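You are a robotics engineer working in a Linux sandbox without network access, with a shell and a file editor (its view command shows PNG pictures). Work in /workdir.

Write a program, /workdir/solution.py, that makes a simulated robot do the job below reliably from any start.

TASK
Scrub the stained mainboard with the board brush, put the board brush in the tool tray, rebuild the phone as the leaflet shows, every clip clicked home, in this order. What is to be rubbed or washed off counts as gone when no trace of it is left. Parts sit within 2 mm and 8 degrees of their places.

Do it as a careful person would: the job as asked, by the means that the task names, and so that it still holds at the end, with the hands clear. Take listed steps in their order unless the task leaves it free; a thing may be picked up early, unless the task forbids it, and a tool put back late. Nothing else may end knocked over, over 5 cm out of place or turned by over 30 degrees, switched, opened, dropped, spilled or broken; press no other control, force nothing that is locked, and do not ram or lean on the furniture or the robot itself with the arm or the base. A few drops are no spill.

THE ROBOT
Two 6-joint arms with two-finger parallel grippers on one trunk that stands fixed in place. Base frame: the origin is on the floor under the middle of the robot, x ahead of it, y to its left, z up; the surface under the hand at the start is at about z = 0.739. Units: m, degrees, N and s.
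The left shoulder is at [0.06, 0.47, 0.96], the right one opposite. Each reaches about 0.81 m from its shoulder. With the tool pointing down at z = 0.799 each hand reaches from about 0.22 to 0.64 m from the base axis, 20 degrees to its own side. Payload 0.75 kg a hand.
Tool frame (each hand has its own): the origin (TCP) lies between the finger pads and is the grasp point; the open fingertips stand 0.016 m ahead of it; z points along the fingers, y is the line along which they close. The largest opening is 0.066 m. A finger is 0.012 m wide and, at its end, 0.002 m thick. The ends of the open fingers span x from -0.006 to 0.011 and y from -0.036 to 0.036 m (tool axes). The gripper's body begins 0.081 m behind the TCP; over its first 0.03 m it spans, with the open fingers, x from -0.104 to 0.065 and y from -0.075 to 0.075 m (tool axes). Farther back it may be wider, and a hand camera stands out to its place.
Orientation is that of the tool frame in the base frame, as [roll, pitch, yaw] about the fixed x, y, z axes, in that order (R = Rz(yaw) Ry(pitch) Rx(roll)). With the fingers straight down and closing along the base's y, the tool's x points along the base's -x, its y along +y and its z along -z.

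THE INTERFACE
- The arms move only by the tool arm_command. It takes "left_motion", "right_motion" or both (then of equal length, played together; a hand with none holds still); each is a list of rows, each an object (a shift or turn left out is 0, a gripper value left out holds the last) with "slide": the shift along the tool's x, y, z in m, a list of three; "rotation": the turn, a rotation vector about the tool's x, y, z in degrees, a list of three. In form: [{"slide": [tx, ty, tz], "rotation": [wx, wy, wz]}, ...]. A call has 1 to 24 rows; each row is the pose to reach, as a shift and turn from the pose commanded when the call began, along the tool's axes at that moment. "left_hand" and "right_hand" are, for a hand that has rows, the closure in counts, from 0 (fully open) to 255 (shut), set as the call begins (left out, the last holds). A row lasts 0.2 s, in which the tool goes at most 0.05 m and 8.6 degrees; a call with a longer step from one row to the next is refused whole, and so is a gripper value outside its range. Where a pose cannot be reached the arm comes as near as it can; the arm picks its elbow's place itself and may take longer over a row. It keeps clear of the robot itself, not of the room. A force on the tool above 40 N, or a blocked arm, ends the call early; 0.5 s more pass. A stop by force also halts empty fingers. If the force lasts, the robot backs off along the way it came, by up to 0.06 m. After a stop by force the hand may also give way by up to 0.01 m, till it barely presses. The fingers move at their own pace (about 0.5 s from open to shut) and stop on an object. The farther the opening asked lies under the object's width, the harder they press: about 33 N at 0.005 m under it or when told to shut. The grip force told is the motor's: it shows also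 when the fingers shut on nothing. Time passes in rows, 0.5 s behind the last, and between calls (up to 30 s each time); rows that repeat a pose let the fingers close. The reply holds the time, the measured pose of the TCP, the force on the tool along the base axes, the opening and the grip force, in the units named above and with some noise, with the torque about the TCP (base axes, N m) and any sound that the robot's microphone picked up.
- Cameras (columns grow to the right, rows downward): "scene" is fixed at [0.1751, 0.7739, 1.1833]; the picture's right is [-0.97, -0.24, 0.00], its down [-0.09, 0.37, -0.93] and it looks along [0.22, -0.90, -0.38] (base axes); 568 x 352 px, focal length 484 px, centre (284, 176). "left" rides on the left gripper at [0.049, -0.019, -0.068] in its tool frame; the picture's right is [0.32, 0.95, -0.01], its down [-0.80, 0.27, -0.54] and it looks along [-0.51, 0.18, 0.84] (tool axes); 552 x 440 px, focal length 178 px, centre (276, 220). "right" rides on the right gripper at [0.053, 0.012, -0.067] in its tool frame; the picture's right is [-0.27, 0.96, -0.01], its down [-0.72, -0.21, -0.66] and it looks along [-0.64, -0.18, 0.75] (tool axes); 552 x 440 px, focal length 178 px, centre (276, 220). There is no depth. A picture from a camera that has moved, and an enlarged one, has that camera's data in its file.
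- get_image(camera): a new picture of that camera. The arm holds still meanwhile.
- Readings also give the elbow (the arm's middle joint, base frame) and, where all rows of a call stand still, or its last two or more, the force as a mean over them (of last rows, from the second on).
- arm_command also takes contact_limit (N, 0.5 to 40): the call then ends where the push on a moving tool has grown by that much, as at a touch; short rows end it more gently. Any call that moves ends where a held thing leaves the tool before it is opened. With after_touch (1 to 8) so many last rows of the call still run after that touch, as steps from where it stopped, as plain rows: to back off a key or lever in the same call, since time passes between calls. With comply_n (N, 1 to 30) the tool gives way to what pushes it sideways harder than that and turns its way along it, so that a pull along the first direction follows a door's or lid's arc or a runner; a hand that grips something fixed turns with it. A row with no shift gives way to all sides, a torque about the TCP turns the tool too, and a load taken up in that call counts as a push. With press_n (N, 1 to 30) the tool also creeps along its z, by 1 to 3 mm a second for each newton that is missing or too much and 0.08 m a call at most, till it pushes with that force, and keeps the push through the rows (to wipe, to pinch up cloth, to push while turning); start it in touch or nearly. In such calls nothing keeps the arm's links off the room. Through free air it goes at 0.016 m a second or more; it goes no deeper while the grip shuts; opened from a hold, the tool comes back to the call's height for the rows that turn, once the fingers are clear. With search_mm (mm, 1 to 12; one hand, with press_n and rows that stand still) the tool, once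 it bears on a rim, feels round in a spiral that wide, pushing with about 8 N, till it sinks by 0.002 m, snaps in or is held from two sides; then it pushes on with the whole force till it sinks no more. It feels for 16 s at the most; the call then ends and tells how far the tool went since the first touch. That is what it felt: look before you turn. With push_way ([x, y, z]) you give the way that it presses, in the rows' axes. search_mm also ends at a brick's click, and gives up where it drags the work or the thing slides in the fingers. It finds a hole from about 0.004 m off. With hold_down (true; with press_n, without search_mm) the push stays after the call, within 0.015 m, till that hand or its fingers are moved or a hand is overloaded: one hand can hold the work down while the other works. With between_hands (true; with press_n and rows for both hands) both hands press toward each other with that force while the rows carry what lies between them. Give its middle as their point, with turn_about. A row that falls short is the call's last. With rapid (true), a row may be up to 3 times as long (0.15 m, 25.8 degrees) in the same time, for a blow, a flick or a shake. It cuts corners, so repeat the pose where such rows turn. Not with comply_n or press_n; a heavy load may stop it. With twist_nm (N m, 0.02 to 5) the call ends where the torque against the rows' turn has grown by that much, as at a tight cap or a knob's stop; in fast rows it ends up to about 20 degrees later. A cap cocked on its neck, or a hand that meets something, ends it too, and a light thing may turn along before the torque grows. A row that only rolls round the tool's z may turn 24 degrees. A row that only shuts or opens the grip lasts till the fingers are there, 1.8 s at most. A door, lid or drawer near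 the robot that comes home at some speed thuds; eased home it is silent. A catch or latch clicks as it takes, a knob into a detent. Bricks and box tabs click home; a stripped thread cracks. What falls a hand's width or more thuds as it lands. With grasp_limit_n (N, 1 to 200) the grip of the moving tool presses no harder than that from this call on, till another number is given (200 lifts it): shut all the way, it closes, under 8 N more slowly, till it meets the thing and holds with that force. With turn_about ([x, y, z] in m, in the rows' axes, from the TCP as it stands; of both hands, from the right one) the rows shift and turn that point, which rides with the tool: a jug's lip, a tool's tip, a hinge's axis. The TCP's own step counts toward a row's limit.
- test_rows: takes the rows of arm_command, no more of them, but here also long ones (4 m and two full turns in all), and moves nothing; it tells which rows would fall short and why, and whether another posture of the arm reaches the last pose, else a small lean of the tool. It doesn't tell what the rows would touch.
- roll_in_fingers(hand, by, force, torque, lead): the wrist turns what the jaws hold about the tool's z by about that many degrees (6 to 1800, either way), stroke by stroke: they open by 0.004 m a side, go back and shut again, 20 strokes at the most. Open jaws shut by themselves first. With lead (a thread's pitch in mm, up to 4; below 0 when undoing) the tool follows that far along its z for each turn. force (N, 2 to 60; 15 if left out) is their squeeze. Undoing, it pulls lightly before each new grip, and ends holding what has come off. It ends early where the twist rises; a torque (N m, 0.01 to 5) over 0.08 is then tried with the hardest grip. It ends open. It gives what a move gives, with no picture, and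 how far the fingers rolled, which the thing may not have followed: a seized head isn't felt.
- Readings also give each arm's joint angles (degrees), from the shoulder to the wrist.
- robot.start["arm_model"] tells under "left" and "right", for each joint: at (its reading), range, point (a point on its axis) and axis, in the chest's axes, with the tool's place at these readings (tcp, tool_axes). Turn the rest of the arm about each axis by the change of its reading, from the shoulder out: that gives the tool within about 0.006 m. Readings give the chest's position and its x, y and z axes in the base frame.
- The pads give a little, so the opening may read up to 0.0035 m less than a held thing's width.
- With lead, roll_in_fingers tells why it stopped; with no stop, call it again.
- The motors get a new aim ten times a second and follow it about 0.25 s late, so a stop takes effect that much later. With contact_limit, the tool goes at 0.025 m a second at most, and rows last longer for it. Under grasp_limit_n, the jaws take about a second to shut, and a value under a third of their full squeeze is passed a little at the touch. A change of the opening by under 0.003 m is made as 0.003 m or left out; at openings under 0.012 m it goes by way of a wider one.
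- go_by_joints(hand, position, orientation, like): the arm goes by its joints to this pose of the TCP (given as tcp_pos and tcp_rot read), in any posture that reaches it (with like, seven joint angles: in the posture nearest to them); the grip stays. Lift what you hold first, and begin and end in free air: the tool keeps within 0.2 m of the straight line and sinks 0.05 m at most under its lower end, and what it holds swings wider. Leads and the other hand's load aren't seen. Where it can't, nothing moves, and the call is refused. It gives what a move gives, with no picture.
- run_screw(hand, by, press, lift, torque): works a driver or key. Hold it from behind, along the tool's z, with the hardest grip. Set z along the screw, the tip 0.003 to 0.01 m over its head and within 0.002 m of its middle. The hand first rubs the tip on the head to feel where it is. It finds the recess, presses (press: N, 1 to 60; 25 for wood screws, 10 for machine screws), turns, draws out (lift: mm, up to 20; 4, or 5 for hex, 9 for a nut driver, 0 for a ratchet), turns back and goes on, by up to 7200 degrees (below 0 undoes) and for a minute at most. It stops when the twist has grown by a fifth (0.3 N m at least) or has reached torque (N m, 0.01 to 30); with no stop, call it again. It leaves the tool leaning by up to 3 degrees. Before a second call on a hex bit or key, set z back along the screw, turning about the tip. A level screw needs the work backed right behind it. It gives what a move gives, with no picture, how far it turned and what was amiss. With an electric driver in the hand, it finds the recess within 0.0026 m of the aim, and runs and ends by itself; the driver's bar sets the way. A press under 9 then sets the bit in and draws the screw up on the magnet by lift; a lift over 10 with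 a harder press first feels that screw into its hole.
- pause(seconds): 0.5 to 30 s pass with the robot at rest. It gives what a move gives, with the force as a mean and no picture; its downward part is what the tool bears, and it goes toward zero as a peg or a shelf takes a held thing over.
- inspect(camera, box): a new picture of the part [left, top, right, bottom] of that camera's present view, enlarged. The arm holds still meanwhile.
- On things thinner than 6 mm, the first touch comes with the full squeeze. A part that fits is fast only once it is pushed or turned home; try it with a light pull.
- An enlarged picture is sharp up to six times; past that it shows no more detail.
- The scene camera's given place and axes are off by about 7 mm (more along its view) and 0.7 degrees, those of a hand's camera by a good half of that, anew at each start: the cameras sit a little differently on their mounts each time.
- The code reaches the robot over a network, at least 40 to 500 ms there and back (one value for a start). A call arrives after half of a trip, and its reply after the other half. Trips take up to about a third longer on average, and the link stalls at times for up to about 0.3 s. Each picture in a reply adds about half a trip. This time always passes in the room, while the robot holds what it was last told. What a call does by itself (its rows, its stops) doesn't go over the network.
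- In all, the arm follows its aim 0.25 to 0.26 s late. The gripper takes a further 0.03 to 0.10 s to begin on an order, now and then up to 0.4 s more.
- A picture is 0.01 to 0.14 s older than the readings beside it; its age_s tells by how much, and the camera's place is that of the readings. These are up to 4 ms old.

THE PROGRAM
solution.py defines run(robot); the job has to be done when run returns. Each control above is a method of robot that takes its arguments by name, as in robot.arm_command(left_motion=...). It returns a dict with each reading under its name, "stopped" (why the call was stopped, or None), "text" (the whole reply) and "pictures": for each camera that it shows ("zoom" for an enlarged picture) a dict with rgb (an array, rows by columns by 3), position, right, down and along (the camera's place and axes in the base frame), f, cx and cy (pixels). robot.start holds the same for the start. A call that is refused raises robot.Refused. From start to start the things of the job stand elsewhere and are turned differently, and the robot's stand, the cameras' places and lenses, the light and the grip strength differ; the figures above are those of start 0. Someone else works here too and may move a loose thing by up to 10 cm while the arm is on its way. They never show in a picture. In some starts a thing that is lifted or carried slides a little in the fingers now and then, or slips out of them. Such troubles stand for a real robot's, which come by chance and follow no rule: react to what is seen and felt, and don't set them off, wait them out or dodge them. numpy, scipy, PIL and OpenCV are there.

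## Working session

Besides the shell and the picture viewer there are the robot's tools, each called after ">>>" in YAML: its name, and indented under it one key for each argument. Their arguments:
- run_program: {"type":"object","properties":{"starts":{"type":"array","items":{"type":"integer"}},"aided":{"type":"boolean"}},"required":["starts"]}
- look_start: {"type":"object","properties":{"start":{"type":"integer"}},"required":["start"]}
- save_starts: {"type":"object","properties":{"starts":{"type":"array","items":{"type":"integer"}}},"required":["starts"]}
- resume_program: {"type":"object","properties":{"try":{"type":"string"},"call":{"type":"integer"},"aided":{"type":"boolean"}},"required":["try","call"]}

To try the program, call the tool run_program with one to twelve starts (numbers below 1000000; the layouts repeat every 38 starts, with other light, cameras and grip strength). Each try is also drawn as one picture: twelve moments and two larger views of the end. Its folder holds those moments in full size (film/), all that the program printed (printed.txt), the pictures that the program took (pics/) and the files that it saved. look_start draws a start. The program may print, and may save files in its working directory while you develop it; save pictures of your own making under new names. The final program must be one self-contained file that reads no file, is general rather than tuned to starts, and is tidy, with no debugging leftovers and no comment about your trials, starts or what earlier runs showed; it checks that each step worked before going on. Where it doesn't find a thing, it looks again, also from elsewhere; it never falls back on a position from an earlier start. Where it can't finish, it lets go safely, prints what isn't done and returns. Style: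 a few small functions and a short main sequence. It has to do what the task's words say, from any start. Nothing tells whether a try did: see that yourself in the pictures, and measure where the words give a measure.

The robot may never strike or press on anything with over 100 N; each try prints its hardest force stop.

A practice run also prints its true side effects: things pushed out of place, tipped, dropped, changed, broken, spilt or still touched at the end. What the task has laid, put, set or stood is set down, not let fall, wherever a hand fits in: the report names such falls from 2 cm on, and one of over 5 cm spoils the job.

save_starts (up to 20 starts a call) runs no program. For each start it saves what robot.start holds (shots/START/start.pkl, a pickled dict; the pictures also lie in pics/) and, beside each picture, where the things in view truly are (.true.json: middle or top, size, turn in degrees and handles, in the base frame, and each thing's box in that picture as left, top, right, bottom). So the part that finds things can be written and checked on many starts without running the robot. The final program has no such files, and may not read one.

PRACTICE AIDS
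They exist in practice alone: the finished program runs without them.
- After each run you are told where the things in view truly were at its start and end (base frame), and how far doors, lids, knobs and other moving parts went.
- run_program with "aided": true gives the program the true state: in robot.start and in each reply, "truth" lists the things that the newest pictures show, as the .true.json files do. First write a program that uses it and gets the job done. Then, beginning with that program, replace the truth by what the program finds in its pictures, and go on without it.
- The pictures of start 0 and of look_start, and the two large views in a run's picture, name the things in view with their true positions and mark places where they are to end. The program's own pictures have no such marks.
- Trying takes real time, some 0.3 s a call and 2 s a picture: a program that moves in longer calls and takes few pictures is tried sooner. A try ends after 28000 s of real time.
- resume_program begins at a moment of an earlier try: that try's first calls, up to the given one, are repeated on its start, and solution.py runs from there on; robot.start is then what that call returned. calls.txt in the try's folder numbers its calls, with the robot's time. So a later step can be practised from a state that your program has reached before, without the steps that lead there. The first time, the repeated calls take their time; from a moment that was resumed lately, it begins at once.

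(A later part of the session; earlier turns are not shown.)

```bash
cd /workdir; ls; wc src/*
```

```text
a3.py
a4.py
a5.py
b1.py
b10.py
b2.py
b3.py
b4.py
b5.py
b6.py
b7.py
b8.py
b9.py
ba.py
d36.py
ed.py
f1.py
f2.py
f3.py
geo.py
kin.py
lg.py
lib0.py
lib1.py
lt.sh
m1.py
m2.py
mk.sh
mont.py
off.py
parts0.py
pg.py
pics
rs.sh
runs
shots
solution.py
src
src_ctx4
src_ctx7
st.py
start0
t1.py
t10.py
t11.py
t12.py
t13.py
t14.py
t15.py
t16.py
t17.py
t18.py
t19.py
t2.py
t3.py
t4.py
t5.py
t6.py
t7.py
t8.py
t9.py
truth.py
v
x1.py
x10.py
x11.py
x2.py
x3.py
x4.py
x5.py
x6.py
x7.py
x8.py
x9.py
x_common.py
x_hand.py
  127   611  4204 src/a_math.py
  226  1727 12554 src/b_shapes.py
  410  2899 22428 src/c_vision.py
   59   399  2855 src/d_parts.py
  265  1615 13920 src/e_arm.py
  146  1118  7742 src/f_plan.py
  208  1166  9304 src/g_hand.py
  200  1262 11008 src/h_bench.py
  144   716  6321 src/i_job.py
  147   965  7562 src/z_debug.py
 1932 12478 97898 total
```

```bash
cd /workdir; cat src/a_math.py src/b_shapes.py src/c_vision.py
```

```text
from collections import namedtuple
from itertools import product
from operator import itemgetter

import cv2
import numpy as np
from numpy.linalg import inv, norm
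from scipy import fft
from scipy.ndimage import gaussian_filter1d
from scipy.spatial.transform import Rotation

# ---------------------------------------------------------------- geometry
# Lengths are in mm, angles in degrees, poses are 4 x 4 matrices.

X, Y, Z = np.eye(3)
first = itemgetter(0)


def pose(shift=(0, 0, 0), turn=(0, 0, 0)):
    """The pose with this origin and this rotation vector."""
    T = np.eye(4)
    T[:3, :3] = cv2.Rodrigues(np.radians(np.array(turn, float)))[0]
    T[:3, 3] = shift
    return T


def spin(turn):
    return pose(turn=turn)


def nudge(x):
    return pose(x[:3], x[3:6])


def as_vector(T):
    """Origin and rotation vector of a pose; the inverse of nudge."""
    R = T[:3, :3]
    w = np.array([R[2, 1] - R[1, 2], R[0, 2] - R[2, 0], R[1, 0] - R[0, 1]]) / 2
    if np.trace(R) < 0:
        return np.r_[T[:3, 3], Rotation.from_matrix(R).as_rotvec(degrees=True)]
    angle = np.arctan2(norm(w), (np.trace(R) - 1) / 2)
    return np.concatenate([T[:3, 3], np.degrees(w / np.sinc(angle / np.pi))])


def apply(T, points):
    return np.asarray(points) @ T[:3, :3].T + T[:3, 3]


def unit(v):
    return v / np.maximum(norm(v, axis=-1, keepdims=True), 1e-9)


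def heading(v):
    return np.degrees(np.arctan2(v[1], v[0]))


def wrap(angle, period=360):
    return (angle + period / 2) % period - period / 2


def tilt(T):
    return np.degrees(np.arccos(np.clip(T[2, 2], -1, 1)))


def level(T):
    """The same pose with its z upright."""
    return pose(T[:3, 3], heading(T[:, 0]) * Z)


def raised(T, height):
    return pose(height * Z) @ T


def between(A, B, t):
    """The pose at the fraction t of the straight way from A to B."""
    return A @ nudge(t * as_vector(inv(A) @ B))


def adjoint(T):
    """Turns a small motion in the axes of T into the same motion in the outer axes."""
    A = np.zeros((6, 6))
    A[:3, :3] = A[3:, 3:] = T[:3, :3]
    A[:3, 3:] = np.radians(np.cross(T[:3, 3], T[:3, :3].T).T)
    return A


# -------------------------------------------------------------- kinematics

SHOULDER = {"left": np.array([60., 470, 960]), "right": np.array([60., -470, 960])}
MIRROR = {"left": np.array([-1, 1, 1, -1, 1, -1]), "right": np.ones(6)}
AXES = np.array([Z, Y, Y, X, Y, X])
HAND_LENGTH, CROOK = 199.75, 59.55
LINKS = [pose(), pose([CROOK, 0, 300], -90 * Y), pose(300 * X), pose(), pose(), pose(HAND_LENGTH * X, 90 * Y)]


def chain(side, q):
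    """The frames of the six joints and of the tool."""
    frames = [pose(SHOULDER[side])]
    for angle, axis, link in zip(q * MIRROR[side], AXES, LINKS):
        frames.append(frames[-1] @ spin(angle * axis) @ link)
    return frames


def forward(side, q):
    return chain(side, q)[-1]


def jacobian(side, q):
    """The tool's motion, in its own axes, for one degree of each joint."""
    frames = np.array(chain(side, q))
    frames = inv(frames[-1]) @ frames[:-1]
    axes = np.einsum("jab,jb->ja", frames[:, :3, :3], AXES * MIRROR[side][:, None])
    return np.c_[np.radians(np.cross(frames[:, :3, 3], axes)), axes].T


def inverse(side, T):
    """The joint angles for a tool pose, or for many, with the elbow up and the wrist bent down."""
    upper, crook = np.hypot(300, CROOK), np.arctan2(CROOK, 300)
    x, y, z = np.moveaxis(T[..., :3, 3] - HAND_LENGTH * T[..., :3, 2] - SHOULDER[side], -1, 0)
    span, waist = np.sqrt(x * x + y * y + z * z), np.arctan2(y, x)
    lift = np.arccos(z / span) - np.arccos(np.minimum(1, (span ** 2 + CROOK ** 2) / (2 * upper * span))) - crook
    elbow = np.arccos(np.clip((span ** 2 - upper ** 2 - 300 ** 2) / (600 * upper), -1, 1)) + crook
    x, y, z = np.moveaxis(T[..., :3, :3], (-2, -1), (0, 1))
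    x, y = x * np.cos(waist) + y * np.sin(waist), y * np.cos(waist) - x * np.sin(waist)
    x, z = x * np.sin(lift + elbow) + z * np.cos(lift + elbow), z * np.sin(lift + elbow) - x * np.cos(lift + elbow)
    bends = np.arctan2(y[2], -z[2]), np.arccos(np.clip(x[2], -1, 1)), np.arctan2(x[1], -x[0])
    return np.degrees(np.stack([waist, lift, elbow, *bends], -1)) * MIRROR[side]


# ------------------------------------------------------------------ shapes
# A thing is a list of prisms: (outline, or outline and holes; foot; top; colour).
# A foot of None is a flat face, a colour of None is shiny metal.

def rect(x0, x1, y0, y1, radius=0):
    if not radius:
        return np.array([[x1, y1], [x0, y1], [x0, y0], [x1, y0]], float)
    a = np.radians(np.arange(4)[:, None] * 90 + np.linspace(0, 90, 5))
    centres = rect(x0 + radius, x1 - radius, y0 + radius, y1 - radius)
    return (centres[:, None] + radius * np.stack([np.cos(a), np.sin(a)], -1)).reshape(-1, 2)


def box(length, width, x=0, y=0, radius=0):
    return rect(x - length / 2, x + length / 2, y - width / 2, y + width / 2, radius)


def disc(diameter, x=0, y=0):
    a = np.arange(32) * np.pi / 16
    return np.stack([x + diameter / 2 * np.cos(a), y + diameter / 2 * np.sin(a)], -1)


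def polygon(*numbers):
    return np.array(numbers, float).reshape(-1, 2)


def rings(outline):
    return outline if isinstance(outline, list) else [outline]


def moved(prisms, T):
    return [([ring @ T[:2, :2].T + T[:2, 3] for ring in rings(outline)], None if foot is None else foot + T[2, 3],
             top + T[2, 3], colour) for outline, foot, top, colour in prisms]


class Shape:
    """Points along the edges of some prisms, and a height map that tells which of them an eye sees."""
    CELL = 0.07

    def __init__(self, prisms):
        self.prisms = prisms = sorted(prisms, key=lambda prism: prism[2])
        extent = np.ptp(np.concatenate([rings(prism[0])[0] for prism in prisms]), axis=0).max()
        self.step = np.clip(extent / 60, 0.5, 1.5)
        traces = [self.trace(ring, foot, top) for outline, foot, top, _ in prisms for ring in rings(outline)]
        self.points, self.ways = np.hsplit(np.concatenate(traces), 2)
        self.low, self.high = self.points.min(0), self.points.max(0)
        self.labels = np.zeros(self.cell(self.high + 1).astype(int)[::-1], np.uint8)
        for label, prism in enumerate(prisms, 1):
            cv2.fillPoly(self.labels, [np.int32(self.cell(ring) * 16) for ring in rings(prism[0])], label, shift=4)
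        self.tops = np.array([-1e3] + [prism[2] for prism in prisms])
        self.colours = np.log(12 + np.array([np.full(3, np.nan if c is None else c, float)
                                             for c in [None] + [prism[3] for prism in prisms]]))
        self.face = np.median(self.tops[self.labels[::4, ::4][self.labels[::4, ::4] > 0]])
        self.radius = norm(self.points - self.face * Z, axis=1).max()
        self.hull = np.r_[self.points[::3], self.points[::3] * [1, 1, 0]]

    def trace(self, ring, foot, top):
        """Rows of point and direction along the edges of one wall."""
        sides = np.roll(ring, -1, 0) - ring
        ends, ways = np.cumsum(norm(sides, axis=1)), unit(sides)
        along = np.arange(self.step / 2, ends[-1], self.step)
        i = np.searchsorted(ends, along)
        flat = ring[i] + sides[i] + ways[i] * (along - ends[i])[:, None]
        rows = [np.c_[flat, np.full(len(i), z), ways[i], np.zeros(len(i))] for z in (top, foot) if z is not None]
        if foot is not None:
            rows += [[[*corner, z, *Z]] for corner in ring[(ways * np.roll(ways, 1, 0)).sum(1) < 0.5]
                     for z in np.arange(foot + self.step, top - self.step / 2, self.step)]
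        return np.concatenate(rows)

    def cell(self, points):
        return (points[..., :2] - self.low[:2] + 1) / self.CELL

    def label(self, points):
        i = (self.cell(points) + 0.5).astype(int)
        rows, columns = self.labels.shape
        return self.labels[i[..., 1].clip(0, rows - 1), i[..., 0].clip(0, columns - 1)]

    def clearance(self, points, margin):
        """How far the lowest of these points is above the shape, were they this far off to any side."""
        tops = np.max([self.tops[self.label(points[..., :2] + shift)] for shift in disc(2 * margin)[::4]], 0)
        return (points[..., 2] - tops).min(-1)

    def corners(self, least=5):
        low, high = np.minimum(self.low, -least), np.maximum(self.high, least)
        return np.c_[rect(low[0], high[0], low[1], high[1]), np.zeros(4)]

    def cast(self, eye, points):
        """For the rays through these points: the prism hit, whether on its side, and how far before the point."""
        axis = np.argmax(abs(eye) * [1, 1, max(2, self.radius / 4)])
        levels = np.arange(self.low[axis] - 0.25, self.high[axis] + 0.5, 0.25)
        levels = np.union1d(levels, self.tops[1:] if axis == 2 else [])[::-1 if eye[axis] > 0 else 1]
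        rays, rows = unit(points - eye), np.arange(len(points))
        depth = (levels - points[:, [axis]]) / rays[:, [axis]]
        samples = points[:, None] + rays[:, None] * depth[..., None]
        labels, z = self.label(samples), samples[..., 2]
        hit = (self.low[2] < z + 1e-4) & (z - 1e-4 < self.tops[labels])
        k = hit.argmax(1)
        label, before = np.where(hit.any(1), labels[rows, k], 0), z[rows, k - 1]
        side = (self.low[2] < before + 1e-4) & (before - 1e-4 < self.tops[label])
        return np.where(before + 1e-4 < self.low[2], label > 0, label), side, np.where(label > 0, -depth[rows, k], -1e3)

    def edges(self, eye):
        """The edge points that the eye sees, their directions and the change of colour across them."""
        across = 0.17 * unit(np.cross(self.points - eye, self.ways))
        (a, side_a, near_a), (b, side_b, near_b) = (self.cast(eye, self.points + s * across) for s in (-1, 1))
        distinct = np.where(side_a & side_b, abs(near_a - near_b) > 1, (a != b) | (side_a != side_b))
        seen = distinct & (abs(np.maximum(near_a, near_b)) < 0.8) & (np.minimum(near_a, near_b) < 0.2)
        return self.points[seen], self.ways[seen], (self.colours[b] - self.colours[a])[seen]

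    def drawing(self, cell, background, attitude):
        """Its colours and its area from above when it is turned so, with the middle of its face in the middle."""
        n = int(self.radius / cell) + 4
        steps = (np.arange(-3 * n, 3 * n) + 0.5) * cell / 3
        points = (np.stack(np.meshgrid(steps, steps), -1) @ attitude[:2, :3] + self.face * Z).reshape(-1, 3)
        label, side = self.cast(1e4 * attitude[2, :3], points)[:2] if tilt(attitude) else (self.label(points), False)
        palette = np.c_[np.exp(self.colours), np.ones(len(self.colours))]
        palette[np.isnan(palette[:, 0]), :3] = 0.8 * background
        palette[0, :3], palette[0, 3] = background, 0
        fine = np.float32(palette)[label]
        fine[side] *= [0.7, 0.7, 0.7, 1]
        return cv2.resize(fine.reshape(6 * n, 6 * n, 4), (2 * n, 2 * n), interpolation=cv2.INTER_AREA)


TIP = np.array([3.2, 0, 17.0])      # the middle of the shut fingers' end, in the tool's axes
BLADE_END = TIP + [[5, 1.6, 0], [5, 0, 0], [-5, 0, 0], [-5, 1.6, 0]]
BLADE_TAPER = np.array([[.202, .437, -1], [.123, .089, -1], [-.328, .086, -1], [-.25, .437, -1]])


class Fingers:
    """The outline of the two finger blades at one opening."""
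    step = 1.0

    def __init__(self, opening):
        self.opening = opening

    def blades(self, length):
        corners = np.r_[BLADE_END, BLADE_END + length * BLADE_TAPER] + self.opening / 2 * Y
        return [corners, corners * [1, -1, 1]]

    def outline(self):
        """Points all round the ends of the blades."""
        rims = np.array([blade[4:] for length in range(0, 12) for blade in self.blades(length)])
        return np.linspace(rims, np.roll(rims, 1, 1), 6).reshape(-1, 3)

    def edges(self, eye):
        points, ways = [], []
        for corners in self.blades(16):
            for a, b in corners[[[0, 4], [0, 1], [1, 5], [1, 2], [2, 6]]]:
                side = (corners - eye) @ unit(np.cross(a - eye, b - a))
                if side.min() > -0.05 or side.max() < 0.05:
                    for along in np.arange(0.8, norm(b - a) - 0.6, self.step):
                        points.append(a + along * unit(b - a))
                        ways.append(-np.sign(side.sum()) * unit(b - a))
        return np.array(points), np.array(ways), np.ones((len(points), 3))


# --------------------------------------------------------------- the phone
# Each part's axes are those of the phone once it is in: x from the cameras to the charging port.

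BLACK, DARK, GREY, PLATE, TRAY_WHITE, WHITE = 25, 48, 130, 170, 215, 245
TEAL, GREEN, BLUE = (35, 85, 105), (40, 110, 65), (55, 90, 170)
GOLD, ORANGE, COPPER = (190, 160, 60), (210, 125, 55), (170, 115, 55)
FLOOR = 3.4         # the inside of the frame, over the top of the jig
JIG, POST, TRAY = 20.0, 13.0, 4.0   # heights over the table

JIG_TOP = [(box(193.3, 109.3, radius=1), None, -0.1, 70)] + [prism for corner in rect(-1, 1, -1, 1) for prism in (
    (disc(5.9, 89, 47) * corner, None, 0.9, PLATE),
    (polygon(61, 36, 77, 36, 77, 20, 82, 20, 82, 41, 61, 41) * corner, -0.1, 6.5, COPPER))]

FRAME = (
    [(box(147, 65, radius=3.5), None, FLOOR, GREY), ([box(152, 70, radius=6), box(147, 65, radius=3.5)], None, 8.8, DARK),
     (rect(-52, -32, -22, 6), None, FLOOR + .02, ORANGE),
     (rect(-20, 46, -19, -9), None, FLOOR + .02, WHITE), (rect(-20, 46, 17, 27), None, FLOOR + .02, WHITE)]
    + [([box(length + 2, width + 2, x, y), box(length, width, x, y)], FLOOR, FLOOR + 1.8, 35)
       for length, width, x, y in ((14, 14, -63.5, 22), (12, 12, -48, 22), (9, 9, -67, 6.5),
                                   (8.5, 15, -67, -8), (11, 11, -67, -24))]
    + [(rect(*rib), FLOOR, FLOOR + 2.4, 35)
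       for rib in ((-60.3, -59.3, -32.5, 12.8), (-25.55, -24.55, -25, 32.5), (51, 52, -25, 32.5),
                   (-25, 51, -25, -24), (52, 73.5, 3.5, 4.5))])


def camera(width, body, barrel, height, lens, colour):
    return [(box(width, width), 0, body, colour), (disc(barrel), body, height, DARK),
            (disc(lens), None, height + .02, 36)]


def capped(outline, height, colour, cap, cap_colour):
    return [(outline, 0, height, colour), (cap, None, height + .02, cap_colour)]


PRISMS = {
    "selfie camera": camera(7.85, 2.6, 5.9, 4.8, 3.7, DARK),
    "coin motor": capped(disc(9.8), 3.6, None, disc(7.6), BLUE),
    "earpiece": capped(box(7.4, 13.8, radius=.5), 3.5, DARK, box(4.45, 10.05), PLATE),
    "wide camera": camera(10.75, 4.4, 8.75, 6.3, 5.15, GOLD),
    "main camera": camera(12.7, 4.5, 10.3, 6.6, 6.15, None),
    "stained mainboard": [
        (polygon(3.65, 32.2, -10.45, 32.2, -10.45, 13.3, -29.35, 13.3, -29.35, -32.2, 29.35, -32.2, 29.35, -25.2,
                 3.65, -25.2), None, 2.1, TEAL),
        (box(10.5, 15, -3.6, 22.4), None, 3.3, PLATE), (box(12.8, 12.8, -19.7, -22.2), None, 3.3, PLATE),
        (box(11.85, 3.95, -20.2, 9), None, 3.15, GOLD), (box(5.5, 4.75, 25.05, -28.7), 2.1, 3.3, DARK)],
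    "loudspeaker": capped(box(20, 26.6, radius=3), 4.45, DARK, box(13.1, 18.1), PLATE),
< truncated lines 331-491 >
...)[:3, :3] @ hint[:3, 3]), np.diag([0, 0, 0, 0, 0, 0.1])
        told[:3, :3] = (np.eye(3) - np.outer(ray, ray)) / shape.step ** 2
        search = inv(prior + told)
        best = -1, search @ told @ as_vector(inv(T) @ hint)
    while search is not None:
        *result, search = refine(view, shape, T, prior, best[1], search)
        best = max(best, result, key=first)
    return best


def top_view(view, plane, half, cell):
    """A square of a plane as seen from straight above, and where the pictures show it."""
    steps = np.arange(-round(half / cell), round(half / cell)) * cell
    steps = (steps[:, None] + cell * np.array([.25, .75])).ravel()
    points = np.float32(plane[:3, 3] + steps[:, None] * plane[:3, 0] + steps[:, None, None] * plane[:3, 1])
    rays = points[..., :2] / np.maximum(points[..., 2:], 1)
    image, shown = np.ones(points.shape, np.float32), np.zeros(points.shape[:2], bool)
    for f, centre, picture in view.pictures[::-1]:
        pixels = np.float32(rays * f + centre)
        layer = cv2.remap(picture, pixels, None, cv2.INTER_LINEAR, borderValue=np.nan)
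        inside = np.isfinite(layer[..., 0])
        if (inside & shown).any():
            layer *= image[inside & shown].mean(0) / layer[inside & shown].mean(0)
        image[inside], shown = layer[inside], shown | inside
    shown &= view.clear(points.reshape(-1, 3), 2).reshape(shown.shape)
    image, shown = (cv2.resize(np.float32(a), None, fx=.5, fy=.5, interpolation=cv2.INTER_AREA) for a in (image, shown))
    return image, cv2.erode(shown, np.ones((5, 5))) > 0.9


def features(image):
    """Per pixel: the direction of the edge there, and its signed steps in brightness and in two colour differences."""
    mix = np.float32([[.58, 1.4, -.8], [.58, 0, 1.6], [.58, -1.4, -.8]])
    tone = np.log(cv2.GaussianBlur(image, (0, 0), 0.6)) @ mix
    gx, gy = cv2.Sobel(tone, -1, 1, 0) / 4, cv2.Sobel(tone, -1, 0, 1) / 4
    scale = 1 / np.sqrt((gx ** 2 + gy ** 2).sum(2, keepdims=True) + 0.3 ** 2)
    gx, gy = gx * scale, gy * scale
    return np.dstack([(gx ** 2 - gy ** 2).sum(2), 2 * (gx * gy).sum(2), gx, gy])


class Survey:
    """Searches a square of a plane for shapes that lie flat in it."""

    def __init__(self, view, plane, half, cell, background=None):
        self.plane, self.cell = plane, cell
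        self.image, self.shown = top_view(view, plane, half, cell)
        self.size = cv2.getOptimalDFTSize(len(self.image))
        self.background = background or min(TRAY_WHITE, 1.3 * np.median(np.append(self.image[self.shown], 100)))
        seen = features(self.image) * self.shown[..., None]
        self.spectra = [self.spectrum(a) for a in (seen, (seen ** 2).sum(2), np.float32(self.shown))]

    def spectrum(self, a):
        return fft.rfft2(a, (self.size, self.size), axes=(0, 1))

    def find(self, shape, yaws, count=1, attitude=np.eye(4)):
        """The best places of a shape, as (likeness, pose before the camera)."""
        drawing = shape.drawing(self.cell, self.background, attitude)
        n, best, turn = len(drawing), -1, 0
        span = len(self.image) - n + 1
        for yaw in yaws:
            turned = cv2.warpAffine(drawing, cv2.getRotationMatrix2D(((n - 1) / 2,) * 2, -float(yaw), 1), (n, n),
                                    borderMode=cv2.BORDER_REPLICATE)
            model, area = features(turned[..., :3]), cv2.dilate(turned[..., 3], np.ones((7, 7)))
            power = (model ** 2).sum(2)
            products = [a * self.spectrum(b).conj() for a, b in zip(self.spectra, (model, area, power))]
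            common, seen, shown = (fft.irfft2(p, (self.size, self.size))[:span, :span]
                                   for p in (products[0].sum(2), *products[1:]))
            likeness = 2 * common / (seen + np.maximum(shown, 0.7 * power.sum()))
            best, turn = np.maximum(best, likeness), np.where(likeness > best, yaw, turn)
        places = []
        for _ in range(count):
            row, column = np.unravel_index(best.argmax(), best.shape)
            x, y = (np.array([column, row]) + (1 - span) / 2) * self.cell
            T = pose([x, y, 0], turn[row, column] * Z) @ attitude
            places.append((best[row, column], self.plane @ T @ pose(-shape.face * Z)))
            best = np.where(np.hypot(*(np.indices(best.shape).T - [row, column]).T) < n / 4, -1, best)
        return places

    def spots(self, count):
        """Places, as poses before the camera, where something small stands out from even ground."""
        def around(image, ring):
            return np.array([np.roll(image, np.round(shift / self.cell).astype(int), (0, 1)) for shift in ring])
        tone = np.log(self.image)
        ring = around(tone, disc(24)[::2])
        ground = np.median(ring, 0)
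        inner, outer = (norm(a - ground, axis=3).clip(0, 0.6) for a in (around(tone, [*disc(3)[2::8], *disc(7)[::4]]), ring))
        rough, line = np.sort(outer, 0)[:12].mean(0), np.minimum(outer[:8], outer[8:]).max(0)
        merit = np.float32((inner.mean(0) - 2 * rough - line / 2) * around(self.shown, disc(20)[::4]).all(0))
        peaks = np.argwhere((merit == cv2.dilate(merit, np.ones((9, 9)))) & (merit > 0.08))
        peaks = peaks[np.argsort(-merit[tuple(peaks.T)])[:count]]
        return [self.plane @ pose([x, y, 0]) for y, x in (peaks + (1 - len(merit)) / 2) * self.cell]


def guesses(thing, view, eye, point, within):
    """For each way that a thing may lie: how like it something near the point looks, and its pose in the room."""
    shape, ray = thing.shape, unit(eye[:3, 3] - point)
    facing = np.degrees(np.arccos(ray[2])) * unit(np.cross(Z, ray))
    flat, square_on = (Survey(view, inv(eye) @ pose(point, turn), shape.radius + 5 * shape.step + within, shape.step)
                       for turn in (0 * Z, facing))
    found = [(flat if tilt(attitude) % 180 == 0 else square_on).find(shape, yaws, 1, attitude)[0]
             for attitude, yaws in thing.lies()]
    return [(likeness, eye @ T) for likeness, T in found]


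def size_noise(T):
    """The covariance of a pose before the camera that comes of judging its distance by its size."""
    ray = np.r_[0.008 * inv(T)[:3, 3], 0, 0, 0]
    return np.outer(ray, ray)


def triangulate(shape, sights, T, depth=2, doubt=(.7, .7, .7, 10, 10, 6)):
    """Fit a shape near the pose T in several sights. Gives the share of its edges found, and its pose."""
    ray = np.r_[depth * unit((inv(T) @ sights[0][1])[:3, 3]), 0, 0, 0]
    P, qualities = np.diag(doubt) ** 2, []
    for view, eye in 2 * sights:
        P = P + 0.4 ** 2 * np.eye(6) + np.outer(ray, ray) * (len(qualities) < 2)
        S = P + 4 * size_noise(inv(eye) @ T) + 0.3 ** 2 * np.eye(6)
        quality, move, information = fit(view, shape, inv(eye) @ T, S)
        T, P = T @ nudge(P @ np.linalg.solve(S, move)), P - P @ information @ inv(np.eye(6) + S @ information) @ P
        qualities.append(quality)
    return np.prod(qualities[len(sights):]) ** (1 / len(sights)), T


def off_colour(shape, sights, T):
    """How far the colours that some sights show on a shape at the pose T are from its own."""
    points, misses = np.concatenate(np.linspace(shape.hull, shape.hull.mean(0), 5)[1:]), [[0]]
    for view, eye in sights:
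        seen = apply(inv(eye) @ T, points)
        labels, sides, _ = shape.cast((inv(T) @ eye)[:3, 3], points)
        colours, focal = view.sample(seen[:, None])
        own = shape.colours[labels]
        miss, vivid = np.log(colours[:, 0]) - own, np.ptp(own, axis=1)
        light, hue = abs(miss.mean(1) + 0.3 * sides) - 0.7 - vivid / 2, np.ptp(miss, axis=1) - 0.3 - vivid / 2
        misses.append(np.nan_to_num(np.maximum(light, hue).clip(0, 0.5))[(labels > 0) & (focal > 0) & view.clear(seen)])
    return np.median(np.concatenate(misses))


def recognise(thing, sights, point, within):
    """A score for the pose near the point that explains two sights best, and that pose. A sight is a view and its eye."""
    def evidence(result):
        likeness, quality, T = result
        shown, usual = (len(shape.edges(eye)[0]) for eye in ((inv(T) @ sights[0][1])[:3, 3], np.array([20, 30, 150])))
        return likeness + (quality - 0.3) * min(1, shown / usual) - 0.1 * (tilt(T) > 60)

    shape, eyes, found = thing.shape, np.array([eye[:3, 3] for _, eye in sights]), []
    for pair in zip(*(guesses(thing, *sight, point, within) for sight in sights)):
        rays = [apply(T, shape.face * Z) for _, T in pair] - eyes
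        stretch, gap = np.linalg.lstsq(rays.T * [1, -1], eyes[1] - eyes[0], rcond=None)[:2]
        cross = gap.sum() < 2.5 ** 2 and abs(stretch - 1).max() < 0.25
        found += [(likeness, sights[::1 - 2 * k], pose(cross * (stretch[k] - 1) * rays[k]) @ T, 3.5 if cross else 8)
                  for k, (likeness, T) in enumerate(pair)]
    found = sorted(found, key=lambda guess: (tilt(guess[2]) > 1, -guess[0]))[:7]
    likeness, quality, T = max(((guess[0], *triangulate(shape, *guess[1:])) for guess in found), key=evidence)
    if thing.fold == 4:
        quality, T = max((triangulate(shape, sights, T @ spin(yaw * Z)) for yaw in range(0, 90, 15)), key=first)
    DEBUG.guess(thing, likeness, quality, T)
    return likeness + quality - thing.small * off_colour(shape, sights, T), T


class Clutter:
    """Where two sights show edges around a thing, which the fingers had better keep away from."""
    CELL = 0.8

    def __init__(self, thing, sights):
        plane, maps = pose([*thing.middle[:2], thing.foot + 6]), []
        for view, eye in sights:
            view.screen_off([apply(inv(eye) @ thing.pose, thing.shape.hull)], keep=True)
            image, shown = top_view(view, inv(eye) @ plane, thing.shape.radius + 28, self.CELL)
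            maps.append((features(image)[..., 2:] ** 2).sum(2) ** 2 * shown)
        self.frame, self.map = inv(plane) @ thing.pose, cv2.GaussianBlur(np.mean(maps, 0), (0, 0), 2)

    def __call__(self, points):
        cells = (apply(self.frame, points) / self.CELL + len(self.map) / 2).astype(int).clip(0, len(self.map) - 1)
        return self.map[cells[:, 1], cells[:, 0]].mean()


class Thing:
    """Something whose pose is tracked: in the room, or in the tool's axes while a hand holds it.

    fold tells in how many turns about its z it looks the same, roughness how far off its shape can make it seem.
    """
    roughness = np.zeros(6)

    def __init__(self, name, shape, fold=1):
        self.name, self.shape, self.fold, self.pose, self.hand, self.slot = name, shape, fold, None, None, None

    @property
    def place(self):
        return self.hand.tool @ self.pose if self.hand else self.pose

    @property
    def middle(self):
        return apply(self.place, self.shape.face * Z)

    @property
    def foot(self):
        return apply(self.place, self.shape.hull)[:, 2].min()

    def lies(self, coarse=1):
        """Attitudes and turns to search it in: upright; if it is small, upside down; if it is chunky, all between."""
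        step, chunky = coarse * np.clip(130 / self.shape.radius, 3, 15), self.shape.high[2] > self.shape.radius / 3
        return ([(spin(lean * X), np.arange(0, 360 / self.fold, step)) for lean in (0, 180)[:1 + (self.shape.radius < 18)]]
                + [(spin(lean * X) @ spin(side * Z), np.arange(0, 360, step)) for lean in (28, 55, 90, 125, 152)
                   for side in np.arange(0, 360 / self.fold, 45 * coarse) if chunky])


class Belief:
    """A Kalman filter over the arms' errors, the height of the table and the poses of things."""
    # per arm: six joint offsets, three bends under weight, a shift of the shoulder and the camera's seat
    ARM_DOUBT = np.array([.7, 1.5, 2, 2.5, 2.5, 2, .7, 1.2, .4, 2, 2, 2, 2.5, 2.5, 4, .3, .3, .3])
    ARM_DRIFT = np.array([0, 0, 0, .04, .04, .04, 0, 0, 0, .25, .25, .25, 0, 0, 0, 0, 0, 0])
    READING = np.diag([.1, .1, .1, .04, .04, .04]) ** 2

    def __init__(self, table):
        self.state, self.covariance, self.things = np.array([table], float), np.array([[12.0 ** 2]]), []
        self.lasting = [0]      # what only views of the phone and of the fingers may change

    @property
    def table(self):
        return self.state[0]

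    def reserve(self, doubt):
        slot = np.arange(len(self.state), len(self.state) + len(doubt))
        self.state, self.covariance = np.pad(self.state, (0, len(slot))), np.pad(self.covariance, (0, len(slot)))
        self.loosen(slot, doubt)
        return slot

    def loosen(self, slot, doubt):
        self.covariance[slot, slot] += np.square(doubt)

    def put(self, thing, T, doubt, hand=None):
        """Start a thing afresh. In the room, the doubt of its height counts from the table."""
        if thing.slot is None:
            thing.slot = self.reserve(np.zeros(6))
            self.things.append(thing)
        thing.pose, thing.hand, P = T, hand, self.covariance
        P[thing.slot], P[:, thing.slot] = 0, 0
        if hand is None:
            P[thing.slot[:3]] = np.outer(T[2, :3], P[0])
            P[:, thing.slot[:3]] = np.outer(P[:, 0], T[2, :3])
        self.loosen(thing.slot, doubt)

    def expect(self, arm, thing):
        """The thing's pose before the arm's camera, how that depends on the state, and its covariance."""
        T = inv(arm.mount if thing.hand is arm else arm.eye) @ thing.pose
        H = np.zeros((6, len(self.state)))
        H[:, thing.slot], H[:, arm.slot[12:]] = np.eye(6), -adjoint(inv(T))
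        noise = 1e-2 * self.READING
        if thing.hand is not arm:
            from_tool = adjoint(inv(arm.mount @ T))
            H[:, arm.slot[:12]] = -from_tool @ arm.sensitivity()
            noise = from_tool @ self.READING @ from_tool.T
        return T, H, H @ self.covariance @ H.T + noise + np.diag(thing.roughness) ** 2 + size_noise(T) * (thing is not arm.fingers)

    def observe(self, arm, view, thing, least=0.35, hints=(None,)):
        """Match a thing in a view and learn from it if it is there. Gives the share of its edges found, or 0."""
        T, H, S = self.expect(arm, thing)
        quality, move, information = max((fit(view, thing.shape, T, S, hint) for hint in hints), key=first)
        surprise = np.sqrt(move @ inv(S) @ move)
        DEBUG.fit(arm, view, thing, T, S, move, quality, surprise)
        if quality < least or surprise > 7:
            return 0
        self.update(H, S, move, information, self.lasting if isinstance(thing, Item) else [])
        return quality

    def update(self, H, S, move, information, frozen):
        PH = self.covariance @ H.T
        change, gain = PH @ np.linalg.solve(S, move), PH @ information @ inv(np.eye(6) + S @ information) @ PH.T
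        change[frozen] = gain[np.ix_(frozen, frozen)] = 0
        self.covariance -= gain
        self.covariance = (self.covariance + self.covariance.T) / 2 + np.diag(0.02 * change) ** 2
        self.state += change
        for thing in self.things:
            thing.pose = thing.pose @ nudge(change[thing.slot])
```

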